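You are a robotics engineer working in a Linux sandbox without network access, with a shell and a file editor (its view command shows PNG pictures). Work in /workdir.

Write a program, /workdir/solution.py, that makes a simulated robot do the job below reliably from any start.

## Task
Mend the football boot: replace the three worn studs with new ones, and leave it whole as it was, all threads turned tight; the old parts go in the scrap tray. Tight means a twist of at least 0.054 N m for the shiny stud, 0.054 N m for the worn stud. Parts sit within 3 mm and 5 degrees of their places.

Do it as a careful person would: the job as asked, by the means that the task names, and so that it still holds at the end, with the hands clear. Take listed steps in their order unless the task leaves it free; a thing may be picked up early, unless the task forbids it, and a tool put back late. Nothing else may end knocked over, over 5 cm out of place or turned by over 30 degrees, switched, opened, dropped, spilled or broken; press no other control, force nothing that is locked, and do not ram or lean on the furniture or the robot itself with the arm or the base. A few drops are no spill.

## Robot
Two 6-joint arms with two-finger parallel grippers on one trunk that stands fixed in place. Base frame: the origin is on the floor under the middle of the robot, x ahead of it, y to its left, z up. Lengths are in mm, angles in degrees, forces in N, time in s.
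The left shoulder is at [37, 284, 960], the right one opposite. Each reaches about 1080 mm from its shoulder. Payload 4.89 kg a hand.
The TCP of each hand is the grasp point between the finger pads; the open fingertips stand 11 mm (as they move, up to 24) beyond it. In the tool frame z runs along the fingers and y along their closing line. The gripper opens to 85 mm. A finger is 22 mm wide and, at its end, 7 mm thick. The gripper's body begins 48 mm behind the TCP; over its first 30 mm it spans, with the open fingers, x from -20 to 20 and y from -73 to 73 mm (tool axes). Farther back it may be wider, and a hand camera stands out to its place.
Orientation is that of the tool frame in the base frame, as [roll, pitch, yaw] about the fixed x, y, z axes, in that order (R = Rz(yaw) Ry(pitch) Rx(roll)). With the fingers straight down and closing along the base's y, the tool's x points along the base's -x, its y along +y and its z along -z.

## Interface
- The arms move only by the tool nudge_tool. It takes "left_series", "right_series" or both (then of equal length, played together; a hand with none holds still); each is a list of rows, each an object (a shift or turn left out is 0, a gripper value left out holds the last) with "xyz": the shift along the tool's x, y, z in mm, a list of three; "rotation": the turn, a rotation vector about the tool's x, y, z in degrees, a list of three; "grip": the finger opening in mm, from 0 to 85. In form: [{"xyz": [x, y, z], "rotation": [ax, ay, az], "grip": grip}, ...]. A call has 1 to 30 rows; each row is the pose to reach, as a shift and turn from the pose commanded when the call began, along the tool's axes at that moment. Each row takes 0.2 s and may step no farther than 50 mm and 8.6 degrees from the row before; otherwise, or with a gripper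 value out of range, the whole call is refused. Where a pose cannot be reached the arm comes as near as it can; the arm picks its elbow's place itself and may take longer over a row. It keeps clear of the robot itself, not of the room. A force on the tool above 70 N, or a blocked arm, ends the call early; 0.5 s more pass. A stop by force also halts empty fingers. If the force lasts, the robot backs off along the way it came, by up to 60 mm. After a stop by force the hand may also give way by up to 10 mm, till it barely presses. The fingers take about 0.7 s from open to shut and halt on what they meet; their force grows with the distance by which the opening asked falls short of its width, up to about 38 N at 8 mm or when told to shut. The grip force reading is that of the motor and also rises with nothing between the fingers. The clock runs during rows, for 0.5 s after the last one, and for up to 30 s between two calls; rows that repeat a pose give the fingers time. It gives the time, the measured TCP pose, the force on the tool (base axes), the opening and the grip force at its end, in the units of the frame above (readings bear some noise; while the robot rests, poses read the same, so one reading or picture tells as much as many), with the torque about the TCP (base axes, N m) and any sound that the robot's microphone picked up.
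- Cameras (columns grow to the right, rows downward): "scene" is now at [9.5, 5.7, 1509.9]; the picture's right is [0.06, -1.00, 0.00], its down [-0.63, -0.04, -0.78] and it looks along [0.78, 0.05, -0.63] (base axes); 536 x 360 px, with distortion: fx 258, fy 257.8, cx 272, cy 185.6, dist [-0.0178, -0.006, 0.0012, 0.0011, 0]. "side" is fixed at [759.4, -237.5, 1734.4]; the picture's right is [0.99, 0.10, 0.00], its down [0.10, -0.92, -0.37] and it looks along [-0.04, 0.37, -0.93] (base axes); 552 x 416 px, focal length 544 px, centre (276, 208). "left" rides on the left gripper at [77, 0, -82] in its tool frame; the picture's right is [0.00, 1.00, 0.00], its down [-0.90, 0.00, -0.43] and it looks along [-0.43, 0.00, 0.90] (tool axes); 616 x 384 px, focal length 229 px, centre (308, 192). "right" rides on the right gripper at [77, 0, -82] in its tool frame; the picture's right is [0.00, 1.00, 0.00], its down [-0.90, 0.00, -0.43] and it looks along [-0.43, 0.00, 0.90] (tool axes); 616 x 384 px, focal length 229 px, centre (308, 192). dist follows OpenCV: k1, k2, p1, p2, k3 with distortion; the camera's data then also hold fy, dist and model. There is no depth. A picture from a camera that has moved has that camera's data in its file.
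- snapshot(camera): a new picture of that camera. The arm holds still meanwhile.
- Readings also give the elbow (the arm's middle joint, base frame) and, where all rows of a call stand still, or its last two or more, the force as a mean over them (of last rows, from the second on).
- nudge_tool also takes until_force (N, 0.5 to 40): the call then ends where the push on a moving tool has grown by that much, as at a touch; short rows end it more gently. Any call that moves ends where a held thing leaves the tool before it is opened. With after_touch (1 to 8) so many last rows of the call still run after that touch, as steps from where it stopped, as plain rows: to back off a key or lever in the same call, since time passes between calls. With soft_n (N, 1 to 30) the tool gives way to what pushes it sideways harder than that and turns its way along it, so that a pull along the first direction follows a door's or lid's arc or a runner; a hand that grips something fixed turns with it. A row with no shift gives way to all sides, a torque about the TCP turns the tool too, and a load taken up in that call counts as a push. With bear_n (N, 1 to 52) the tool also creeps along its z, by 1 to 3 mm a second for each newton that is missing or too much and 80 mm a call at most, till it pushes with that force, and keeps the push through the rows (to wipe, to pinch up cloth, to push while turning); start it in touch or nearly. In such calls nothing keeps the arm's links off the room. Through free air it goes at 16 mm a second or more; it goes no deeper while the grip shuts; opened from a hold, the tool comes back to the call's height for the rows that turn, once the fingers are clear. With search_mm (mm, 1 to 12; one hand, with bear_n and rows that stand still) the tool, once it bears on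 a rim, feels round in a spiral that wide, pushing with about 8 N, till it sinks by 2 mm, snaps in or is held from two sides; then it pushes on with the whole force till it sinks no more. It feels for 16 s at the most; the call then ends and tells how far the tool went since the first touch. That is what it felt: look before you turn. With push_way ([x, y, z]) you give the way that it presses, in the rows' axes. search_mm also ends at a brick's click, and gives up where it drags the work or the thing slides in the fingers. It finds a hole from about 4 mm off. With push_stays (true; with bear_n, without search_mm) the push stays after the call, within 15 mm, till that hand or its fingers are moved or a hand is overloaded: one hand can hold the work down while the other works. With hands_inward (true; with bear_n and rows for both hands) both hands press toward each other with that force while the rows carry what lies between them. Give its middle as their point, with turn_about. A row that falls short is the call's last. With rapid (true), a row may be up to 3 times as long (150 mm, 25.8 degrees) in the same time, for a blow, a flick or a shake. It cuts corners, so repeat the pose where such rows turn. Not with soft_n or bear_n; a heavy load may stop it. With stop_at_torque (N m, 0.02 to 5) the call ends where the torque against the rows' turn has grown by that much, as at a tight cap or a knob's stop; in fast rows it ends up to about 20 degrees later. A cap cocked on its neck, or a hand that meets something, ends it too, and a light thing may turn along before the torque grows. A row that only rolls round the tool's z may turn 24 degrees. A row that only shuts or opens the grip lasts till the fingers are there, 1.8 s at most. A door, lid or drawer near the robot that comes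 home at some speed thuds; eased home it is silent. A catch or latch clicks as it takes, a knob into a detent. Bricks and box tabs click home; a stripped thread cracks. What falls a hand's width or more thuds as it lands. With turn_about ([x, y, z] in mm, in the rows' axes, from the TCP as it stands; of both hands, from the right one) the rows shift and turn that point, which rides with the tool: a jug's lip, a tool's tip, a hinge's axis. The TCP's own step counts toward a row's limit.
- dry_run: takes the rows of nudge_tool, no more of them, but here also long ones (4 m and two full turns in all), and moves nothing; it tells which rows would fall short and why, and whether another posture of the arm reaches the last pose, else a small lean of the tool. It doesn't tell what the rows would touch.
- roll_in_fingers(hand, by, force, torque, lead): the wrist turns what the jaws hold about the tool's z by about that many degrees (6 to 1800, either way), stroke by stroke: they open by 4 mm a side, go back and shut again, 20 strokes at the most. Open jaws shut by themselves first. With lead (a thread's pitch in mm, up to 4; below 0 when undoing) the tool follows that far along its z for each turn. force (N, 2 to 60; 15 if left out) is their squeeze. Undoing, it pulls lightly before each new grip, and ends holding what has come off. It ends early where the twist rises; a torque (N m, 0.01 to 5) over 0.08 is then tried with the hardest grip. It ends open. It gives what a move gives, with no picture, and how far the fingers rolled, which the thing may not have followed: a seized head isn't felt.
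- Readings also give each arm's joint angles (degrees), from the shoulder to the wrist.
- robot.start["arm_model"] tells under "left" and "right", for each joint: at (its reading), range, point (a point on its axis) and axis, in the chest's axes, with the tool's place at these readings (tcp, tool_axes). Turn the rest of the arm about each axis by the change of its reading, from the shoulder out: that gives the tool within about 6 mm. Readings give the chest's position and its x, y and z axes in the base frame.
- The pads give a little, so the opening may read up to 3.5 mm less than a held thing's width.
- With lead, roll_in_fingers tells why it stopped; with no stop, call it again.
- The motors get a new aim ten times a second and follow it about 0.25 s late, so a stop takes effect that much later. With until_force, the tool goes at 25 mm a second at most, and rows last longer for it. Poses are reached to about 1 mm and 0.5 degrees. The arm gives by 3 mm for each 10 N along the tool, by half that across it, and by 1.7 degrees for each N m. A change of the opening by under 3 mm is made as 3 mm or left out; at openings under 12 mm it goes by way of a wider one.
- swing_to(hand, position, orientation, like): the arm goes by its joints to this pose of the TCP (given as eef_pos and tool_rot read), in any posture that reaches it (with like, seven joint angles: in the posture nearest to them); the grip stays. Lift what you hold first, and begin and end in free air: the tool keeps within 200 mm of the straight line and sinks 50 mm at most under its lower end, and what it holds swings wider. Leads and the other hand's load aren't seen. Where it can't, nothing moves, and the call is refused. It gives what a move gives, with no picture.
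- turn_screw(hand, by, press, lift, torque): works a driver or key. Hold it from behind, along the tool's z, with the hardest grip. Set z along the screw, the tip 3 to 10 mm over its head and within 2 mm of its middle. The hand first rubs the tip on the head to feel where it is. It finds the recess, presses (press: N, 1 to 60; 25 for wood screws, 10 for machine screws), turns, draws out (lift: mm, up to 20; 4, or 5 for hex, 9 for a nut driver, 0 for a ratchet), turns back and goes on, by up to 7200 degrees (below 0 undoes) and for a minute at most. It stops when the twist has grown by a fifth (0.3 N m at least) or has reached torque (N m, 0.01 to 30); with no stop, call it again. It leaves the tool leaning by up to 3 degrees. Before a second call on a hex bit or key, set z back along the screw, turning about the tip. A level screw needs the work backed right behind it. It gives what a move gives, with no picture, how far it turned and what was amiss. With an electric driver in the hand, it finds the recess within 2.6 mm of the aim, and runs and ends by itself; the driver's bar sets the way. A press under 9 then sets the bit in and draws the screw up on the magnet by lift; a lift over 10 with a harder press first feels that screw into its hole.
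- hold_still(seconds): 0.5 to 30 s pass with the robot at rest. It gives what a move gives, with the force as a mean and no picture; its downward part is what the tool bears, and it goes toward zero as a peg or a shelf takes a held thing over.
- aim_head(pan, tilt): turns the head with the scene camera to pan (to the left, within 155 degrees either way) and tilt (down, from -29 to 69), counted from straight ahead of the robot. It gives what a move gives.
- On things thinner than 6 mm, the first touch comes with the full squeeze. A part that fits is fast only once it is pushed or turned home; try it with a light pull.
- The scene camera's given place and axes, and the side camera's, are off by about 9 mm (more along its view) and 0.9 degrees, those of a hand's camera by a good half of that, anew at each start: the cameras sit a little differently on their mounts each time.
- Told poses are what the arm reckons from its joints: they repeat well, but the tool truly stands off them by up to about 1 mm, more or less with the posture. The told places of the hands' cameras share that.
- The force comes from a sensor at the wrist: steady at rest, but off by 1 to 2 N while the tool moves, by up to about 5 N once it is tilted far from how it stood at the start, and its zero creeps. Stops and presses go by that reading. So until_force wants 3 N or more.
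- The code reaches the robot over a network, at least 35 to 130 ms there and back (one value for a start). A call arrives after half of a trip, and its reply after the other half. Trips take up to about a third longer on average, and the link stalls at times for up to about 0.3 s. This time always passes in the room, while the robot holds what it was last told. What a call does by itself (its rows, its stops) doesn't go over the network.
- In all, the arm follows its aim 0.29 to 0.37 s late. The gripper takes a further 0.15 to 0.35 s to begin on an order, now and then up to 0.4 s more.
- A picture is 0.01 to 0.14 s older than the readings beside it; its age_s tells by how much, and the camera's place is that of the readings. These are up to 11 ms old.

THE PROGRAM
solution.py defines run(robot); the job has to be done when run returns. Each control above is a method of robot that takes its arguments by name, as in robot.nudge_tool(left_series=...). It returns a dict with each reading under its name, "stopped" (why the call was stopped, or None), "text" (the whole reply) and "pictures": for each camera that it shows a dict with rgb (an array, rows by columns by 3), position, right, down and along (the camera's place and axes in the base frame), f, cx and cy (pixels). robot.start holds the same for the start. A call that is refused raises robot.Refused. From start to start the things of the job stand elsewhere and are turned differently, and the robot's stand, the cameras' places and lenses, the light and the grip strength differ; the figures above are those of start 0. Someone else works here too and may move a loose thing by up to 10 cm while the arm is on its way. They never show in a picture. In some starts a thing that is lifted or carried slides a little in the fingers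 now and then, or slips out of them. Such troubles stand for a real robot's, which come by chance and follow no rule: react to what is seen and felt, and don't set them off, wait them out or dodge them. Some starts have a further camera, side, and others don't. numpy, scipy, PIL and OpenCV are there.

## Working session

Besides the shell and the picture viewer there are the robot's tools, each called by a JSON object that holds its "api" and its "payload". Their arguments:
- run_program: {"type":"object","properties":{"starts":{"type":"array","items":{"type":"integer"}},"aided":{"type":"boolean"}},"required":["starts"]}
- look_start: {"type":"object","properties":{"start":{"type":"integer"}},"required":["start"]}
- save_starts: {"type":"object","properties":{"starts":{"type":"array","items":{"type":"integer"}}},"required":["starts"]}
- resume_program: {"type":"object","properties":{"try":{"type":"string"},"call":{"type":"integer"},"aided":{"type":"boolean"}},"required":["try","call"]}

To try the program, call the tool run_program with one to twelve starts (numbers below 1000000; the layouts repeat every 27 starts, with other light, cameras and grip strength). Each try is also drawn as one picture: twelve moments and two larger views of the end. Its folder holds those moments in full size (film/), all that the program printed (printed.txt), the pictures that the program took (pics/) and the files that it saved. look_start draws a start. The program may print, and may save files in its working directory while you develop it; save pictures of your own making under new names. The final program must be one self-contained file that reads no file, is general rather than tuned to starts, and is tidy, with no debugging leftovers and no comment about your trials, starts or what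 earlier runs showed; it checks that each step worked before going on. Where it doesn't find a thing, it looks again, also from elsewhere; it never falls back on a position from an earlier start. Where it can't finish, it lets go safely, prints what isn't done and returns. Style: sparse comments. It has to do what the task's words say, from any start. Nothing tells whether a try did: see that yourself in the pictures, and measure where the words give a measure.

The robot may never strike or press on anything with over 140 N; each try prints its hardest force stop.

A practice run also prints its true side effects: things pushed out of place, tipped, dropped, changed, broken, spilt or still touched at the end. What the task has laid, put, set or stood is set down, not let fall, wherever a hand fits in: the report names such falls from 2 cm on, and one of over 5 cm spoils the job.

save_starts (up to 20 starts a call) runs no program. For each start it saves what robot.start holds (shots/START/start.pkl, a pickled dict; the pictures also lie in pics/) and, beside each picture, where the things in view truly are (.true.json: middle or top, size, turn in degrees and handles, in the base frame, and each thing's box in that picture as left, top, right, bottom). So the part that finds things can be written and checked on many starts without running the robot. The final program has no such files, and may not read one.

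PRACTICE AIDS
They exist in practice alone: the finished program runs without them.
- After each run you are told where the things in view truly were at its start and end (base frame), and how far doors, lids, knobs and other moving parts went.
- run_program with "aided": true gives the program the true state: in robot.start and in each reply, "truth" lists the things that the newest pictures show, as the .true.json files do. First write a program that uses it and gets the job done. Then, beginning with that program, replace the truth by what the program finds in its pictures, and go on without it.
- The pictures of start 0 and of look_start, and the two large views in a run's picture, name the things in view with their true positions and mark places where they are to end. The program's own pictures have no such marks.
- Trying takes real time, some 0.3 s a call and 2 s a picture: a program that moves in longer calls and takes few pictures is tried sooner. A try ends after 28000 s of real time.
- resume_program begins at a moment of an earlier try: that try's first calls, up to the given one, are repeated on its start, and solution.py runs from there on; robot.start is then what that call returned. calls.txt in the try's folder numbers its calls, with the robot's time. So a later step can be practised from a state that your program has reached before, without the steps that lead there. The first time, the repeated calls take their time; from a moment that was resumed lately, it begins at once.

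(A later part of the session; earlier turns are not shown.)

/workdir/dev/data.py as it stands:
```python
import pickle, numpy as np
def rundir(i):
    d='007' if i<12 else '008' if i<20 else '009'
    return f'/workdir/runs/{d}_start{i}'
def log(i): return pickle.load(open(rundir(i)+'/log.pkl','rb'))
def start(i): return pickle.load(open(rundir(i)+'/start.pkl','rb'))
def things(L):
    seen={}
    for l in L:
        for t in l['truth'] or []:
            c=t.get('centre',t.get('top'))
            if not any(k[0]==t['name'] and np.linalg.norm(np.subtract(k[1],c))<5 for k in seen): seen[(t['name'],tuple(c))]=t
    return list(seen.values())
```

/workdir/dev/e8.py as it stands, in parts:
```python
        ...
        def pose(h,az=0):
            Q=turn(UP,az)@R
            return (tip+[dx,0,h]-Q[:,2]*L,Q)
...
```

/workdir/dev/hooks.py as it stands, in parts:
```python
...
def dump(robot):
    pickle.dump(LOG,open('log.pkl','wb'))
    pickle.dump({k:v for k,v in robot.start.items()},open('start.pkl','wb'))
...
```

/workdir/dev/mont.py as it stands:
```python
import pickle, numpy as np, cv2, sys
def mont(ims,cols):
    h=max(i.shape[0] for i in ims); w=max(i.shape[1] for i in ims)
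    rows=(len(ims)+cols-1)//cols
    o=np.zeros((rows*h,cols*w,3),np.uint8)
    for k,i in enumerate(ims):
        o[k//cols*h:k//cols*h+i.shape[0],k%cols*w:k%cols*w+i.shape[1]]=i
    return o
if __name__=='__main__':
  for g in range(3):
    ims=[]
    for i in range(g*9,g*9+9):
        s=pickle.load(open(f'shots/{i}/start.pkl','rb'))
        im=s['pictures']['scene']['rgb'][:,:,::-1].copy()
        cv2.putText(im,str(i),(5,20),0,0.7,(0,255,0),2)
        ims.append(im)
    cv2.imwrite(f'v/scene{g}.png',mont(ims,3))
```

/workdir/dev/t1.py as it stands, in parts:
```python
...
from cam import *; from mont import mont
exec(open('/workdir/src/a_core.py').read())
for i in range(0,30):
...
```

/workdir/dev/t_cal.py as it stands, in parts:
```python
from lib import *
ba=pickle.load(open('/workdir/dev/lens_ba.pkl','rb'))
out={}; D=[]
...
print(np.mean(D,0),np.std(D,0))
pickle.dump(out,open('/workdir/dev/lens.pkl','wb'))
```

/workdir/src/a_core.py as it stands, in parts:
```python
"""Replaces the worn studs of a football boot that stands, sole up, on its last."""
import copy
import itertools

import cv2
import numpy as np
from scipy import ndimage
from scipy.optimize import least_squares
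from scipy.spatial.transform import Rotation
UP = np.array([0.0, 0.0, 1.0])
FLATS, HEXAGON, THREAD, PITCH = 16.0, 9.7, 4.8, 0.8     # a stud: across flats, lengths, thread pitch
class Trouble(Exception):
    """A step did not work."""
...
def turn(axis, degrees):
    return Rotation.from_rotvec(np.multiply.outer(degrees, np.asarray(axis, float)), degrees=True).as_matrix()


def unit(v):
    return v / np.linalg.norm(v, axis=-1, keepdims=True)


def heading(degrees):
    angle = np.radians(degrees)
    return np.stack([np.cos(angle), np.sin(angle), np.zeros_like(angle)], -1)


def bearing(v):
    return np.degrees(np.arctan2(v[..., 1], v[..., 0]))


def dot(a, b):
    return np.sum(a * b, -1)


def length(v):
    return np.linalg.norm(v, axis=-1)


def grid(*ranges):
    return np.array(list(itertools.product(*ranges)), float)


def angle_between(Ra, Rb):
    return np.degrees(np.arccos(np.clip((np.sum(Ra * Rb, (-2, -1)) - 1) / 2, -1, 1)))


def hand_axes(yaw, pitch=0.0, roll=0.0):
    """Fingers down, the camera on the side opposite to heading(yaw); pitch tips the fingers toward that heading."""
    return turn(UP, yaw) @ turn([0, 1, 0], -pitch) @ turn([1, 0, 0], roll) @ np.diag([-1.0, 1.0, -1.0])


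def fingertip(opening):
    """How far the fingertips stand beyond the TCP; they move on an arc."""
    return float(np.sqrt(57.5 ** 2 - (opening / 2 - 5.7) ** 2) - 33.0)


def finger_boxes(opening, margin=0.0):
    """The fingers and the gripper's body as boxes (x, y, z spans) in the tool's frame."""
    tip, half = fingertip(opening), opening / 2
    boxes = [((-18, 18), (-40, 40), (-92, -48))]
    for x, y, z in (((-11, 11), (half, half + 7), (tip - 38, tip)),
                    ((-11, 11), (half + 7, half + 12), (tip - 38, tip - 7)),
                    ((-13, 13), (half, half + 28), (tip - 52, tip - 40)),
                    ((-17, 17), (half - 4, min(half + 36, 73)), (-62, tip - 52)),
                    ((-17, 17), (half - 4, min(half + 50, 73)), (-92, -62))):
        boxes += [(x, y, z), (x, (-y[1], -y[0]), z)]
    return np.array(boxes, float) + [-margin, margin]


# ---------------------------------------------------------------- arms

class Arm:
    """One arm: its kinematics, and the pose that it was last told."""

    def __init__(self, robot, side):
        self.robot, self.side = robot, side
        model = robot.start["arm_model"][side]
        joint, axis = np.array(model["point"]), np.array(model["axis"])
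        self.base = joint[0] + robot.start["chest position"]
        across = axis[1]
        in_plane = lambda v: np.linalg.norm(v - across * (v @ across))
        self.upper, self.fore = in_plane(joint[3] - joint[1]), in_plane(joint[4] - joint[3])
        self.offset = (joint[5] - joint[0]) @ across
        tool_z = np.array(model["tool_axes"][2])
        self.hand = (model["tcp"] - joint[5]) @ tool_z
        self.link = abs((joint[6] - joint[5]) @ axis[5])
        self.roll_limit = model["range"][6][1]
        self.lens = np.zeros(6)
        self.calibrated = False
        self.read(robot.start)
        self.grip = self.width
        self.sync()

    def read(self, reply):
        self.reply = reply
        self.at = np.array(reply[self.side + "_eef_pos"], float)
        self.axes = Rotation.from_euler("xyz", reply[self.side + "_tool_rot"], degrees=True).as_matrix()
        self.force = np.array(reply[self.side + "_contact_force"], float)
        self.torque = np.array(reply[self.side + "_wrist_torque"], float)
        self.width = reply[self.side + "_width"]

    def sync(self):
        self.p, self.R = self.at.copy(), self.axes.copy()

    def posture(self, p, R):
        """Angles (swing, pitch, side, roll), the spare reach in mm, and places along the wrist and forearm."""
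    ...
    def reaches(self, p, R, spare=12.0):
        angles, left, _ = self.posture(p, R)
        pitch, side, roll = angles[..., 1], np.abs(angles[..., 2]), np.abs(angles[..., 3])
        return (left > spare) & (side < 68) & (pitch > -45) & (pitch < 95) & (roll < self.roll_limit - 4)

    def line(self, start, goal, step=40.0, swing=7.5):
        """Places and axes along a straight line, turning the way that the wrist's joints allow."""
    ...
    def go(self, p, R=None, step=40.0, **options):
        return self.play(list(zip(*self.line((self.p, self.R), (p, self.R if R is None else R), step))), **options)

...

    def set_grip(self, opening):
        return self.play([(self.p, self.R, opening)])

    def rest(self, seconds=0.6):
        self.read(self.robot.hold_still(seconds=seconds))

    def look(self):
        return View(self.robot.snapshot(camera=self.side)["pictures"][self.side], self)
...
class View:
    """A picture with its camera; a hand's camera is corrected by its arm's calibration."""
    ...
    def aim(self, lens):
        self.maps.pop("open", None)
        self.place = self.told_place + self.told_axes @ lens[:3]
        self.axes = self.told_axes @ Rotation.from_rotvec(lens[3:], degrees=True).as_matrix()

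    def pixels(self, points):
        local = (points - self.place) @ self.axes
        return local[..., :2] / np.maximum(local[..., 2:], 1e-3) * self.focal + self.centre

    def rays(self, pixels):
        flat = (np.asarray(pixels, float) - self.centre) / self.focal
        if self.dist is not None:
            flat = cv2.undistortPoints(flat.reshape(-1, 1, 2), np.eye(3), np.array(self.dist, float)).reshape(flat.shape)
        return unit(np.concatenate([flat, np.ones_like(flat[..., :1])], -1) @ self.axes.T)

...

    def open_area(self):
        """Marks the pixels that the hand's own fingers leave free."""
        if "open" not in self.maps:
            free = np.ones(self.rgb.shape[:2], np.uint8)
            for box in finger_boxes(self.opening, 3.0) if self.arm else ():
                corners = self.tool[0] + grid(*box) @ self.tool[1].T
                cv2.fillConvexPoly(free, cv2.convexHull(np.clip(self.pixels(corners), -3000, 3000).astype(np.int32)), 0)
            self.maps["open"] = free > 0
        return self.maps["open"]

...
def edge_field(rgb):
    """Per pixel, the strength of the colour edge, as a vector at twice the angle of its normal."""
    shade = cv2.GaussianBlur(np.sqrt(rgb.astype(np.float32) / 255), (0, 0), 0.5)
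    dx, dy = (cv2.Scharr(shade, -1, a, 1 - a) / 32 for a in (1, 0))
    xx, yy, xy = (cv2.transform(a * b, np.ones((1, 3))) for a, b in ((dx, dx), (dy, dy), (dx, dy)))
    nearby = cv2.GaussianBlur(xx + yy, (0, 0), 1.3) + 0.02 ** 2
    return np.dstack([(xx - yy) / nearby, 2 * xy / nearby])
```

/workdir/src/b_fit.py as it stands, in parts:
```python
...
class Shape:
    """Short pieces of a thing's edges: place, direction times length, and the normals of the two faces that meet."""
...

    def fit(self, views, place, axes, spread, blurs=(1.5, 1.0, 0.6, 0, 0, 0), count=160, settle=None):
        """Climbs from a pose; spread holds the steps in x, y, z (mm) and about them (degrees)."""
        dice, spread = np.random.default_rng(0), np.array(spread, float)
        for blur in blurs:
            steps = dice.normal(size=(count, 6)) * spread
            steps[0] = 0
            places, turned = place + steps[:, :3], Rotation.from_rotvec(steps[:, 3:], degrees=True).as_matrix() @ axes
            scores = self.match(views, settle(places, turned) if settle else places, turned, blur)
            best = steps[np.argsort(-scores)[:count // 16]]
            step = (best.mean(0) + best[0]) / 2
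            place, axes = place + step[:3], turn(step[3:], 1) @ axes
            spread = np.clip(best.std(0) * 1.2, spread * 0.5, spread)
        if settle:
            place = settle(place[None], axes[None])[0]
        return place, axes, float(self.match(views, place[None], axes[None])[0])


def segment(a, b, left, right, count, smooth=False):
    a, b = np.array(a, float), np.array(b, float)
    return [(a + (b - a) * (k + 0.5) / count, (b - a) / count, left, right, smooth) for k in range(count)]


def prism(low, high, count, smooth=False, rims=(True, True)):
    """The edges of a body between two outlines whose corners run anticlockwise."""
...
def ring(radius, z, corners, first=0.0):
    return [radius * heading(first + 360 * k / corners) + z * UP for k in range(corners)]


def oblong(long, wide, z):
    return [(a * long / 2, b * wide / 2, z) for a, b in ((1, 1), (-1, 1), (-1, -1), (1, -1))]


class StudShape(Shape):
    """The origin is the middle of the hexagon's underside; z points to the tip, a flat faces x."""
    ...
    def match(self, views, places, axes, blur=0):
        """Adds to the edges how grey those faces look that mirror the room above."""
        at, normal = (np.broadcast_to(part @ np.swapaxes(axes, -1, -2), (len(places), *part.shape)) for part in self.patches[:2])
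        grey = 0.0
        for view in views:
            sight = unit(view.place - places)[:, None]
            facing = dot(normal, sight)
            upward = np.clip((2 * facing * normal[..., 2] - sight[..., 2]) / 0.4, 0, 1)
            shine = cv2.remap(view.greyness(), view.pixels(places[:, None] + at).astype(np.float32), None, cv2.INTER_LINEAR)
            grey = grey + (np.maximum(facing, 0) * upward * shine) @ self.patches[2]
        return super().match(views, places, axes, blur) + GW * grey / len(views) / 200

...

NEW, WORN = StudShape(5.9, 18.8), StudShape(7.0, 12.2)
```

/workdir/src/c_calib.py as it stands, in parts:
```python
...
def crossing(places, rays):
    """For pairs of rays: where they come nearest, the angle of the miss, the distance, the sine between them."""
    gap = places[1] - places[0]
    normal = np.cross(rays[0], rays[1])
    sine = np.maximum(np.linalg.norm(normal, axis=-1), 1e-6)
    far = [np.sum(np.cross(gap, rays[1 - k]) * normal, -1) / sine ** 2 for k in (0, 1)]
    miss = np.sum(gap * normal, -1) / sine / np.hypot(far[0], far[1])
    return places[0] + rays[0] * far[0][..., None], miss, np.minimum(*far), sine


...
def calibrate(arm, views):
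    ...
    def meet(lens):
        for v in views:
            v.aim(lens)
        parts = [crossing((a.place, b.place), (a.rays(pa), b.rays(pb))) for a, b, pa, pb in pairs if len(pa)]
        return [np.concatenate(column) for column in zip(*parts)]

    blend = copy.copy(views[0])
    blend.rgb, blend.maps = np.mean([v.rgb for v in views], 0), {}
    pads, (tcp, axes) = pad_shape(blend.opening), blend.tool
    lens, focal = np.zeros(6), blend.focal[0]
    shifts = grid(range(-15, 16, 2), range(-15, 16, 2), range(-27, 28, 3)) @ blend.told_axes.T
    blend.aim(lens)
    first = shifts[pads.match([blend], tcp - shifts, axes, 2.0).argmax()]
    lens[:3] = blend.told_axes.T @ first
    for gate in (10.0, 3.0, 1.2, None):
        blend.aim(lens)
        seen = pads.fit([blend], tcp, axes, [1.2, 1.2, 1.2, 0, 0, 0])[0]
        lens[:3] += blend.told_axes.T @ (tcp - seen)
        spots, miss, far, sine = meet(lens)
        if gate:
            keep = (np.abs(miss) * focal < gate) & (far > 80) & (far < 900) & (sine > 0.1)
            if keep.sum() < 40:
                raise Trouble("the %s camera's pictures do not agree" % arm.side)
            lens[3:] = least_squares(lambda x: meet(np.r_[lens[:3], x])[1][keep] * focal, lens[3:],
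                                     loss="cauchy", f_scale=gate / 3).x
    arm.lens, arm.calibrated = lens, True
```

View /workdir/v/m.png

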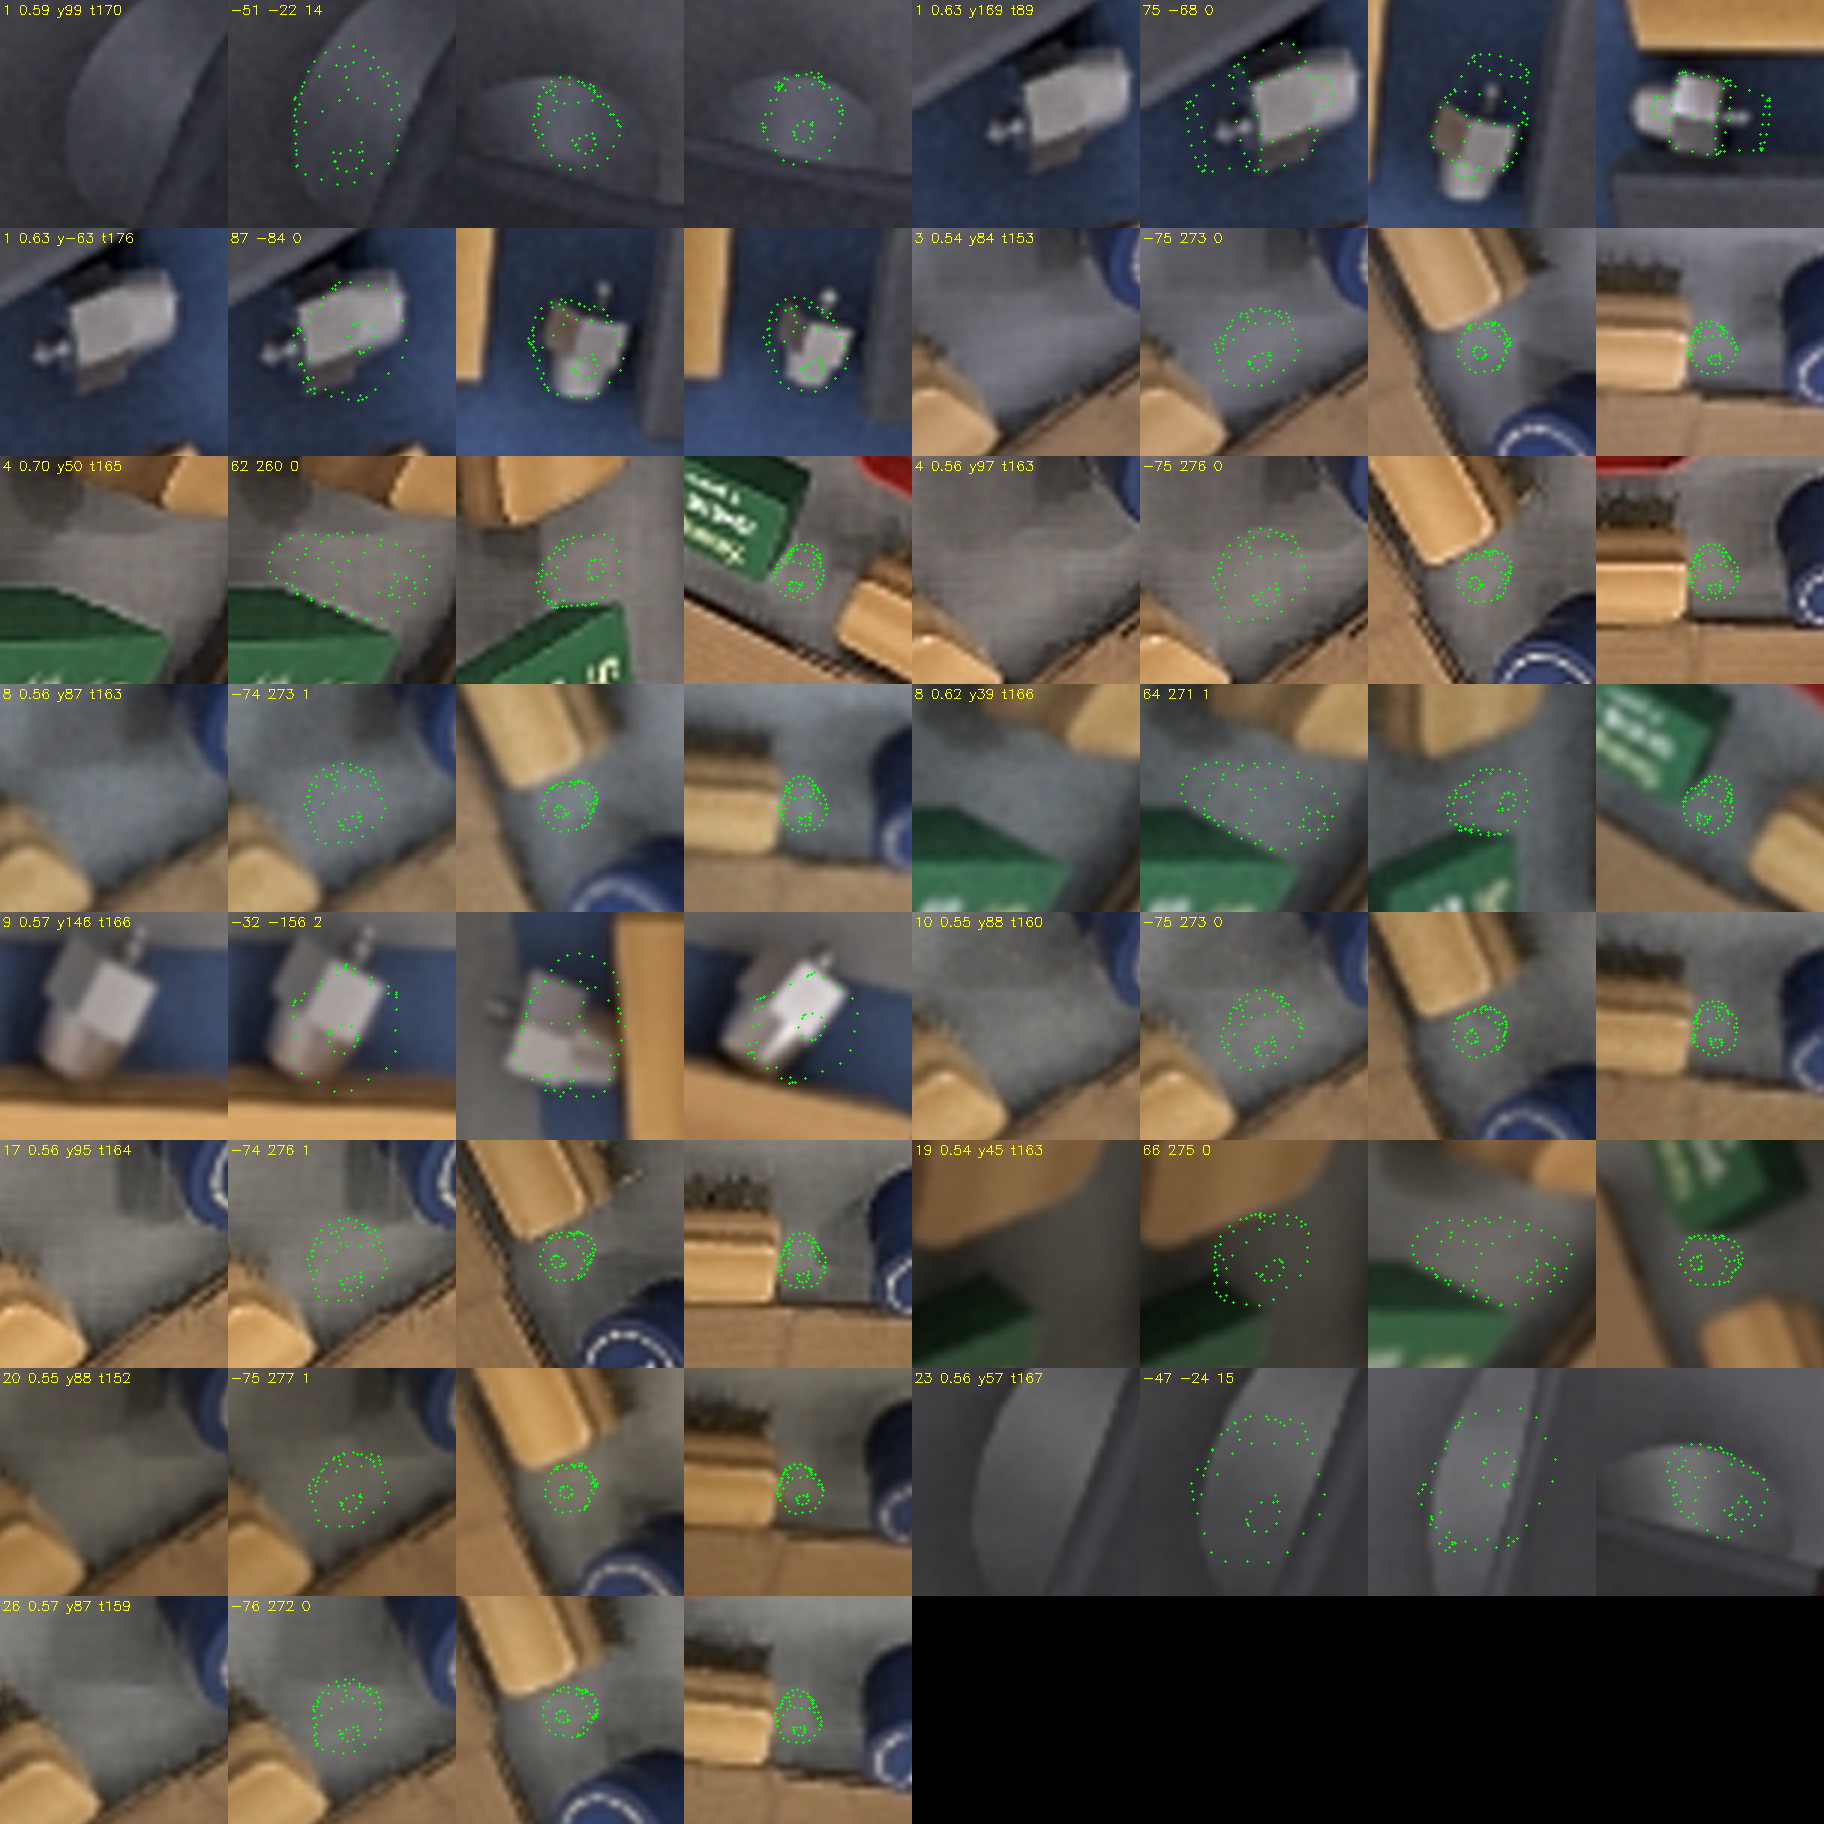

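```bash
cd /workdir && python - <<'E'
p='src/a_core.py'; s=open(p).read()
s=s.replace("import copy\nimport itertools\n","import copy\nimport functools\nimport itertools\n").replace("from scipy import ndimage\n","")
s=s.replace("Rotation.from_rotvec(np.multiply.outer(degrees, np.asarray(axis, float)), degrees=True)","Rotation.from_rotvec(np.asarray(degrees, float)[..., None] * axis, degrees=True)")
s=s.replace('''def hand_axes(''','''def between(a, b):
    return np.degrees(np.arccos(np.clip(dot(a, b), -1, 1)))


class Thing:
    """A shape at a place."""

    def __init__(self, shape, place, axes, score=0.0):
        self.shape, self.place, self.axes, self.score = shape, place, axes, score

    def at(self, local):
        return self.place + np.asarray(local, float) @ self.axes.T

    def seen_from(self, p, R):
        return Thing(self.shape, (self.place - p) @ R, R.T @ self.axes, self.score)

    def carried_by(self, p, R):
        return Thing(self.shape, p + R @ self.place, R @ self.axes, self.score)


# ---------------------------------------------------------------- the hand

def hand_axes(''')
s=s.replace('''    return np.array(boxes, float) + [-margin, margin]
''','''    return np.array(boxes, float) + [-margin, margin]


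@functools.lru_cache(None)
def hand_balls(opening, spacing):
    """The whole hand, with its camera, as places in the tool's frame and their radii."""
    points = []
    for box in [*finger_boxes(opening), ((-54, -32), (-18, 18), (-120, -80))]:
        step = spacing if box[2][1] > 0 else max(2 * spacing, 13)
        points.append(grid(*(np.linspace(a, b, int(np.ceil((b - a) / step)) + 1) for a, b in box)))
    balls = [(*point, 0) for point in np.vstack(points)]
    balls += [(x, y, z, 3) for x, z in ((60, -86), (80, -77), (88, -90), (95, -103), (75, -113)) for y in (-18, 0, 18)]
    balls += [(45, 0, -117, 13), (60, 0, -112, 13)] + [(0, 0, z, 38) for z in range(-100, -241, -20)]
    return np.array(balls, np.float32)
''')
s=s.replace('''        self.calibrated = False
''','''        self.calibrated = self.parked = False
        self.held = None
''')
s=s.replace('''    def set_grip(self''','''    def settle(self, p, R):
        """Takes out what is left between the pose wanted and the pose read; the hand must be free of contact."""
        for _ in range(3):
            self.sync()
            if length(p - self.at) < 0.3 and angle_between(R, self.axes) < 0.3:
                break
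            self.go(p, R)
        self.p, self.R = p.copy(), R.copy()

    def set_grip(self''')
s=s.replace('''        self.read(self.robot.hold_still(seconds=seconds))
''','''        self.read(self.robot.hold_still(seconds=seconds))
        return self.force
''')
s=s.replace('''    def open_area(self):''','''    def shows(self, point, margin=10):
        """Whether a point lies well inside the part of the picture that the fingers leave free."""
        x, y = np.rint(self.pixels(point)).astype(int)
        rows, columns = self.rgb.shape[:2]
        return ((point - self.place) @ self.axes[:, 2] > 40 and 14 <= x < columns - 14 and 14 <= y < rows - 14
                and self.open_area()[y - margin:y + margin + 1, x - margin:x + margin + 1].all())

    def open_area(self):''')
open(p,'w').write(s)

p='src/b_fit.py'; s=open(p).read()
s=s.replace("GW=0.3\n","").replace("GW * grey","0.3 * grey")
a=s.index('    def fit(self'); b=s.index('def segment(')
s=s[:a]+'''    def search(self, views, places, axes, blur):
        """The best of many places."""
        return places[self.match(views, places, axes, blur).argmax()]

    def fit(self, views, place, axes, spread, blurs=(1.5, 0.7, 0.7, 0, 0, 0), count=160, settle=None, frame=np.eye(3)):
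        """Climbs from a pose; spread holds the steps along the frame's axes (mm) and about them (degrees)."""
        dice, spread = np.random.default_rng(0), np.array(spread, float)
        for blur in blurs:
            steps = dice.normal(size=(count, 6)) * spread
            steps[0] = 0
            places, turned = place + steps[:, :3] @ frame.T, turn(steps[:, 3:] @ frame.T, 1) @ axes
            scores = self.match(views, settle(places, turned) if settle else places, turned, blur)
            best = steps[np.argsort(-scores)[:count // 16]]
            step = (best.mean(0) + best[0]) / 2
            place, axes = place + frame @ step[:3], turn(frame @ step[3:], 1) @ axes
            spread = np.clip(best.std(0) * 1.2, spread * 0.5, spread)
        if settle:
            place = settle(place[None], axes[None])[0]
        return Thing(self, place, axes, float(self.match(views, place[None], axes)[0]))


class Group(Shape):
    """Things that keep their places among each other; each is matched in the views that show it."""

    def __init__(self, members):
        self.members = members

    def match(self, views, places, axes, blur=0):
        return np.mean([thing.shape.match(near, places + axes @ thing.place, axes @ thing.axes, blur)
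                        for thing, near in self.members], 0)


'''+s[b:]
s=s.replace('''NEW, WORN = StudShape(5.9, 18.8), StudShape(7.0, 12.2)
''','''NEW, WORN = StudShape(5.9, 18.8), StudShape(7.0, 12.2)


def box_shape(size):
    return Shape(prism(oblong(*size[:2], 0), oblong(*size), (1, 16)))


def views_of(views, point, most):
    """The nearest views that show a point."""
    return sorted((v for v in views if v.shows(point)), key=lambda v: length(v.place - point))[:most]


def fit_standing_stud(views, rough, shapes=(NEW, WORN), reach=6):
    shifts = grid(*[range(-reach, reach + 1, 2)] * 2, range(-8, 9, 2))
    fits = []
    for shape in shapes:
        place = shape.search(views, rough + shifts, np.eye(3), 0.7)
        fits += [shape.fit(views, place, turn(UP, spin), [1, 1, 1, 0, 0, 10]) for spin in (0, 30)]
    return max(fits, key=lambda f: f.score)


def fit_loose_stud(views, spot, shape, thorough=True):
    """The likeliest pose of a stud on the level of a spot: lying, in a hole, on its tip, or leaning."""
    def resting(middles, axes):
        places = middles - axes @ shape.middle
        places[:, 2] = middles[:, 2] - (axes[:, 2] @ shape.hull.T).min(1)
        return places

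    every = range(0, 360, 20)
    kinds = [(grid(every, [90], [0]), resting, 0, 3), (grid([0], [0], [0, 20, 40]), None, 0, 1),
             (grid([0], [180], [0, 20, 40]), resting, 0, 1), (grid(every, [70, 108, 124], [0, 30]), resting, 6, 4)]
    shifts, fits = grid(range(-6, 7, 2), range(-6, 7, 2), [0]), []
    for angles, settle, tipping, tries in kinds if thorough else kinds[:3]:
        yaw, tilt, spin = angles.T
        axes = np.repeat(turn(UP, yaw) @ turn([0, 1, 0], tilt) @ turn(UP, spin), len(shifts), 0)
        middles = spot + np.tile(shifts, (len(angles), 1))
        scores = shape.match(views, settle(middles, axes) if settle else middles, axes, 0.7).reshape(len(angles), -1)
        for k in np.argsort(-scores.max(1))[:tries if thorough else 1]:
            first = k * len(shifts) + scores[k].argmax()
            fit = shape.fit(views, middles[first], axes[first], [0.9, 0.9, 0.4, tipping, tipping, 8],
                            (0.7, 0.7, 0, 0, 0, 0), 240 if tipping else 96, settle)
            fit.score -= 0.04 if tipping else 0
            fits.append(fit)
    best = max(fits, key=lambda f: f.score)
    best.score = min(best.score, 1.7 * Shape.match(shape, views, best.place[None], best.axes)[0])
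    best.level = spot[2]
    return best
''')
open(p,'w').write(s)
p='src/c_calib.py'; s=open(p).read()
s=s.replace("[1.2, 1.2, 1.2, 0, 0, 0])[0]","[1.2, 1.2, 1.2, 0, 0, 0]).place")
s=s.replace('''    first = shifts[pads.match([blend], tcp - shifts, axes, 2.0).argmax()]
    lens[:3] = blend.told_axes.T @ first
''','''    lens[:3] = blend.told_axes.T @ (tcp - pads.search([blend], tcp - shifts, axes, 2.0))
''')
s=s.replace("spots, miss, far, sine = meet(lens)","miss, far, sine = meet(lens)").replace("meet(np.r_[lens[:3], x])[1][keep]","meet(np.r_[lens[:3], x])[0][keep]")
s=s.replace("return places[0] + rays[0] * far[0][..., None], miss, np.minimum(*far), sine","return miss, np.minimum(*far), sine").replace("For pairs of rays: where they come nearest, the angle of the miss, the distance, the sine between them.","For pairs of rays: the angle by which they miss, how far off they meet, and the sine between them.")
open(p,'w').write(s)
E
rm src/e_studs.py
cat > src/d_scene.py <<'E'


# ---------------------------------------------------------------- the bench

def tinted(rgb, name):
    low, high = {"sole": ((4, 110, 90), (13, 255, 255)), "tray": ((-8, 130, 30), (3, 255, 255)),
                 "mat": ((100, 65, 30), (120, 255, 255)), "rack": ((14, 85, 90), (26, 200, 255))}[name]
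    hsv = cv2.cvtColor(rgb, cv2.COLOR_RGB2HSV).astype(int)
    hsv[..., 0] -= 180 * (hsv[..., 0] > 160)
    return np.all((hsv >= low) & (hsv <= high), -1)


def disc(radius):
    return cv2.getStructuringElement(cv2.MORPH_ELLIPSE, (2 * radius + 1,) * 2)


def outlines(mask, opening=1, closing=3):
    """The outlines of a mask's patches, the largest first."""
    mask = cv2.morphologyEx(mask.astype(np.uint8), cv2.MORPH_OPEN, disc(opening))
    mask = cv2.morphologyEx(mask, cv2.MORPH_CLOSE, disc(closing))
    found = cv2.findContours(mask, cv2.RETR_EXTERNAL, cv2.CHAIN_APPROX_NONE)[0]
    return [c[:, 0] for c in sorted(found, key=cv2.contourArea, reverse=True) if len(c) > 12]


def peaks(values, spacing, least):
    """The (x, y) cells of the local maxima, the highest first."""
    found = np.argwhere((values == cv2.dilate(values, disc(spacing))) & (values > least))
    return found[np.argsort(-values[tuple(found.T)])][:, ::-1]


class Socket:
    """A threaded hole in the sole. Its state is "worn", "empty", "started" or "sound"."""

    def __init__(self, stud):
        self.place, self.flat = stud.place, bearing(stud.axes[:, 0])
        self.state = "worn" if stud.shape is WORN else "sound"
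        self.mended = self.state == "worn"
        self.turns_in = 360 * THREAD / PITCH

    def rise(self):
        return max(THREAD - self.turns_in * PITCH / 360, 0.0)

    def stud(self):
        return Thing(WORN if self.state == "worn" else NEW, self.place + self.rise() * UP, turn(UP, self.flat))


class Bench:
    """What stands on the table, as a plan in millimetre cells, and how much room it leaves."""
    CELLS = 700
    SIZES = {"plate": (220, 120, 15), "rack": (140, 50, 20), "tray": (120, 90, 25)}
    BOSS, TRAY_FLOOR, LAST = 4.0, 4.0, 160.0

    def __init__(self, middle):
        self.corner = np.round(middle[:2]) - self.CELLS / 2
        self.boss, self.mat = middle[2], middle[2] - self.LAST
        self.blocks, self.boxes = {}, {}
        self.sole = self.mat_area = None
        self.sockets, self.loose = [], []

    def plan(self, view, image, z, cell=1):
        """An image of a view laid onto the level plane at z."""
        lens = np.array([[view.focal[0], 0, view.centre[0]], [0, view.focal[1], view.centre[1]], [0, 0, 1]])
        to_view = lens @ view.axes.T @ np.column_stack([[cell, 0, 0], [0, cell, 0], np.r_[self.corner, z] - view.place])
        count = self.CELLS // cell
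        laid = cv2.warpPerspective(image, to_view, (count, count), flags=cv2.INTER_LINEAR | cv2.WARP_INVERSE_MAP)
        laid[np.add.outer(to_view[2, 1] * np.arange(count), to_view[2, 0] * np.arange(count)) + to_view[2, 2] < 20] = 0
        return laid

    def unhidden(self, view, z):
        """The pixels in which neither the fingers nor the boot hide the level z."""
        free = view.open_area().astype(np.uint8) * 255
        if self.sole is not None and z < self.boss - 30:
            boot = np.vstack([self.sole[::8] + UP * rise for rise in (15, -75)])
            boot = boot[(boot - view.place) @ view.axes[:, 2] > 10]
            if len(boot):
                cv2.fillConvexPoly(free, cv2.convexHull(view.pixels(boot).astype(np.int32)), 0)
        return free

    def seeing(self, views, point, most):
        return [v for v in views_of(views, point, len(views))
                if self.unhidden(v, point[2])[tuple(np.rint(v.pixels(point)).astype(int)[::-1])]][:most]

    def mosaic(self, views, z):
        """The level z from above, as the median of the views, and how many of them see each cell."""
        seen = np.array([self.plan(v, self.unhidden(v, z), z) == 255 for v in views])
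        stack = np.array([self.plan(v, v.rgb, z) for v in views])
        stack[~seen] = 255
        count = seen.sum(0)
        return np.take_along_axis(np.sort(stack, 0), (np.maximum(count - 1, 0) // 2)[None, ..., None], 0)[0], count

    # -- room

    def cells(self, points):
        return np.clip(np.rint(points[..., :2] - self.corner).astype(np.int32), 0, self.CELLS - 1)

    def area(self, shapes):
        mask = np.zeros((self.CELLS,) * 2, np.uint8)
        for points in shapes:
            cv2.fillPoly(mask, [np.rint((np.asarray(points)[:, :2] - self.corner) * 8).astype(np.int32)], 1, shift=3)
        return mask

    def block(self, name, mask, top):
        """Enters something solid that reaches from the table up to a height."""
        self.blocks.pop(name, None)
        if mask.any():
            outside, inside = (cv2.distanceTransform(m.astype(np.uint8), cv2.DIST_L2, 5) for m in (mask == 0, mask > 0))
            self.blocks[name] = (np.minimum(outside, 999) - np.clip(inside - 1, 0, 999), np.float32(top))

    def room(self, points, skip=()):
        """How far points are from the nearest solid thing, up to 60 mm; the table is not counted."""
        cells, heights = self.cells(points).reshape(-1, 2), points[..., 2].astype(np.float32).ravel()
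        index, least = cells[:, 1] * self.CELLS + cells[:, 0], np.full(len(heights), 60, np.float32)
        for name, (distance, top) in self.blocks.items():
            if name not in skip:
                low = np.flatnonzero(heights < top + 60)
                beside, above = distance.ravel()[index[low]], heights[low] - top
                apart = np.where((beside > 0) & (above > 0), np.sqrt(beside ** 2 + above ** 2), np.maximum(beside, above))
                least[low] = np.minimum(least[low], apart)
        return least.reshape(points.shape[:-1])

    def footprint(self, name):
        return self.area([self.boxes[name].at(oblong(*self.SIZES[name]))] if name in self.boxes else [])

    def enter(self, without=None):
        """Enters all that is known as blocks, but for the stud or socket that is to be worked on."""
        for name, size in self.SIZES.items():
            mask = self.footprint(name)
            self.block(name, mask - cv2.erode(mask, disc(7)) if name == "tray" else mask, self.mat + size[2])
        self.block("boot", self.area([self.sole]), self.boss - self.BOSS)
        others = [s for s in self.sockets if s is not without]
        self.block("bosses", self.area([s.place + ring(10.5, 0, 12) for s in others]), self.boss)
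        for state, top in (("worn", WORN.height), ("sound", NEW.height), ("started", NEW.height + THREAD)):
            self.block(state, self.area([s.place + ring(9.3, 0, 12) for s in others if s.state == state]), self.boss + top)
        self.blocks = {name: block for name, block in self.blocks.items() if not name.startswith("loose")}
        for k, stud in enumerate(s for s in self.loose if s is not without):
            hull = stud.at(stud.shape.hull)
            self.block("loose %d" % k, self.area([cv2.convexHull(hull[:, :2].astype(np.float32))[:, 0]]), hull[:, 2].max())

    def supports(self):
        """The levels on which a stud may lie, by name, each with its area."""
        levels = {name: (self.mat + rise, cv2.erode(self.footprint(name), disc(rim)) > 0) for name, rise, rim in
                  (("plate", self.SIZES["plate"][2], 1), ("rack", self.SIZES["rack"][2], 1), ("tray", self.TRAY_FLOOR, 8))}
        taken = sum(self.footprint(name) for name in self.SIZES) + (self.blocks.get("clutter", [1])[0] <= 0)
        around = cv2.distanceTransform(1 - self.mat_area, cv2.DIST_L2, 5) < 110
        levels["table"] = (self.mat, around & (cv2.dilate(taken.astype(np.uint8), disc(4)) == 0))
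        studs = self.area([s.place + ring(15, 0, 12) for s in self.sockets if s.state != "empty"])
        levels["boot"] = (self.boss - self.BOSS, self.area([self.sole]) > studs)
        return levels

    # -- the boot

    def find_sole(self, views):
        """Takes the height at which the views agree best on the sole's outline."""
        masks = []
        for v in views:
            orange = tinted(cv2.blur(v.rgb, (3, 3)), "sole")
            masks.append(np.dstack([orange & v.open_area(), ~orange & v.open_area()]).astype(np.float32))

        def discord(z):
            votes = sum(self.plan(v, m, z, 3) for v, m in zip(views, masks))
            return np.sum(votes[..., 0] * votes[..., 1]) / max(np.sum(votes[..., 0] ** 2), 1)

        z = self.boss - self.BOSS
        if not self.sockets:
            z = min(z + np.arange(-90, 91, 10.0), key=discord)
            z = min(z + np.arange(-8, 9, 2.0), key=discord) + 3
        self.boss = z + self.BOSS
        picture, count = self.mosaic(views, z)
        for outline in outlines(tinted(picture, "sole") & (count >= 2), 2, 12):
            wide, long = sorted(cv2.minAreaRect(outline)[1])
            if 200 < long < 340 and 70 < wide < 130:
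                return np.column_stack([outline + self.corner, np.full(len(outline), z)])
        raise Trouble("the boot is not to be seen")

    def boot_frame(self, sole=None):
        """The middle of the sole, and axes whose x runs along it."""
        sole = self.sole if sole is None else sole
        m = cv2.moments(sole[:, :2].astype(np.float32))
        yaw = np.degrees(np.arctan2(2 * m["mu11"], m["mu20"] - m["mu02"]) / 2)
        return np.array([m["m10"] / m["m00"], m["m01"] / m["m00"], self.boss]), turn(UP, yaw)

    def find_sockets(self, views):
        self.sole = self.find_sole(views)
        picture, _ = self.mosaic(views, self.boss + 10)
        odd = cv2.GaussianBlur((~tinted(picture, "sole") | (picture[..., 0] < 130)).astype(np.float32), (0, 0), 3.5)
        studs = []
        for x, y in peaks(odd * cv2.erode(self.area([self.sole]), disc(10)), 14, 0.3):
            rough = np.r_[self.corner + (x, y), self.boss]
            near = views_of(views, rough, 8)
            stud = fit_standing_stud(near, rough) if len(near) > 1 else None
            if stud and stud.score > 0.4 and all(length(stud.place - s.place) > 20 for s in studs):
                studs.append(stud)
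        if sum(stud.shape is WORN for stud in studs) != WORN_STUDS:
            raise Trouble("the worn studs are not all to be seen")
        self.sockets = [Socket(stud) for stud in studs]
        self.boss = float(np.median([s.place[2] for s in self.sockets]))
        self.sole[:, 2] = self.boss - self.BOSS
        for socket in self.sockets:
            socket.place[2] = self.boss

    def shift_boot(self, old, new, turned):
        self.sole = new + (self.sole - old) @ turned.T
        for socket in self.sockets:
            socket.place, socket.flat = new + turned @ (socket.place - old), socket.flat + bearing(turned[:, 0])
        self.boxes["plate"] = self.boxes["plate"].seen_from(old, np.eye(3)).carried_by(new, turned)

    def track_boot(self, views, about, reach=4):
        """Follows a small shift of the boot by the studs that stand in it."""
        studs = [s.stud() for s in self.sockets if s.state in ("worn", "sound")]
        members = [(stud.seen_from(about, np.eye(3)), views_of(views, stud.at(stud.shape.middle), 3)) for stud in studs]
        group = Group([member for member in members if member[1]])
        if len(group.members) < 2:
            return False
        place = group.search(views, about + grid(*[range(-reach, reach + 1, 2)] * 2, [0]), np.eye(3), 1.5)
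        fit = group.fit(views, place, np.eye(3), [0.8, 0.8, 0, 0, 0, reach / 8], count=96)
        print("   track %d %.2f" % (len(group.members), fit.score), (fit.place - about)[:2].round(1), round(bearing(fit.axes[:, 0]), 1))  #D
        if fit.score < 0.35:
            raise Trouble("the boot is not where it was")
        self.shift_boot(about, fit.place, fit.axes)
        return True

    def find_boot_again(self, views):
        (old, old_axes), (new, new_axes) = self.boot_frame(), self.boot_frame(self.find_sole(views))
        yaw = (bearing(new_axes[:, 0]) - bearing(old_axes[:, 0]) + 90) % 180 - 90
        if length(new - old) > 6 or abs(yaw) > 3:
            self.shift_boot(old, new, turn(UP, yaw))
        self.track_boot(views, self.boot_frame()[0], 10)

    def find_plate(self, views):
        """Finds the base plate of the last, and by it the height of the mat."""
        middle, axes = self.boot_frame()
        shape, near = box_shape(self.SIZES["plate"]), views_of(views, middle - self.LAST * UP, 10)
        places = middle + grid(range(-45, 46, 3), range(-6, 7, 3), range(-200, -119, 3)) @ axes.T
        self.boxes["plate"] = shape.fit(near, shape.search(near, places, axes, 1.5), axes, [2, 2, 2, 0, 0, 1.2], count=240)
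        self.mat = self.boxes["plate"].place[2]

    # -- the things around it

    def find_box(self, views, name):
        size, fits = self.SIZES[name], []
        picture, count = self.mosaic(views, self.mat + size[2] - 2)
        for outline in outlines(tinted(picture, name) & (count > 0), 2, 3):
            middle, sides, yaw = cv2.minAreaRect(outline)
            misfit = np.abs(np.sort(sides)[::-1] - size[:2]).max()
            box = Thing(box_shape(size), np.r_[self.corner + middle, self.mat], turn(UP, yaw + 90 * (sides[0] < sides[1])))
            if misfit < 16 and name == "rack":
                near = self.seeing(views, box.place + size[2] * UP, 6)
                if len(near) > 1:
                    fits.append(box.shape.fit(near, box.place, box.axes, [2, 2, 1.5, 0, 0, 1.5], count=240))
            elif misfit < 16:
                box.score = 1 - misfit / 40
                fits.append(box)
        best = max((f for f in fits if f.score > 0.6), key=lambda f: f.score, default=None)
        if best:
            self.boxes[name] = best
        return best

    def box_stays(self, views, name):
        """Whether the box's colour is still where the box was, as far as the views show that place."""
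        picture, count = self.mosaic(views, self.mat + self.SIZES[name][2] - 1)
        mask = self.footprint(name)
        if name == "tray":
            mask -= cv2.erode(mask, disc(12))
        inner = (mask > 0) & (cv2.erode(self.footprint(name), disc(4)) > 0) & (count > 0)
        print("   stays", name, inner.sum(), round(tinted(picture, name)[inner].mean(), 2) if inner.any() else "")  #D
        return inner.sum() < 500 or tinted(picture, name)[inner].mean() > 0.8

    def find_clutter(self, views):
        """Whatever is neither mat nor table counts as 45 mm high at its edge, and twice that farther in."""
        picture, count = self.mosaic(views, self.mat)
        patches = [o for o in outlines(tinted(picture, "mat") & (count > 0), 2, 3) if cv2.contourArea(o) > 8000]
        if not patches:
            raise Trouble("the mat is not to be seen")
        self.mat_area = self.area([cv2.convexHull(np.vstack(patches))[:, 0] + self.corner])
        known = self.mat_area | cv2.dilate(self.footprint("tray") | self.footprint("rack"), disc(6))
        beyond = (cv2.dilate(known, disc(4)) == 0) & (count > 0)
        shade = np.log(cv2.blur(picture, (3, 3)) + 8.0)
        shade -= np.median(shade[beyond & (cv2.dilate(self.mat_area, disc(25)) > 0)], 0)
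        other = beyond & ((np.ptp(shade, axis=2) > 0.3) | (shade.mean(2) < -0.9))
        clutter = self.area([o + self.corner for o in outlines(other, 3, 5) if cv2.contourArea(o) > 700])
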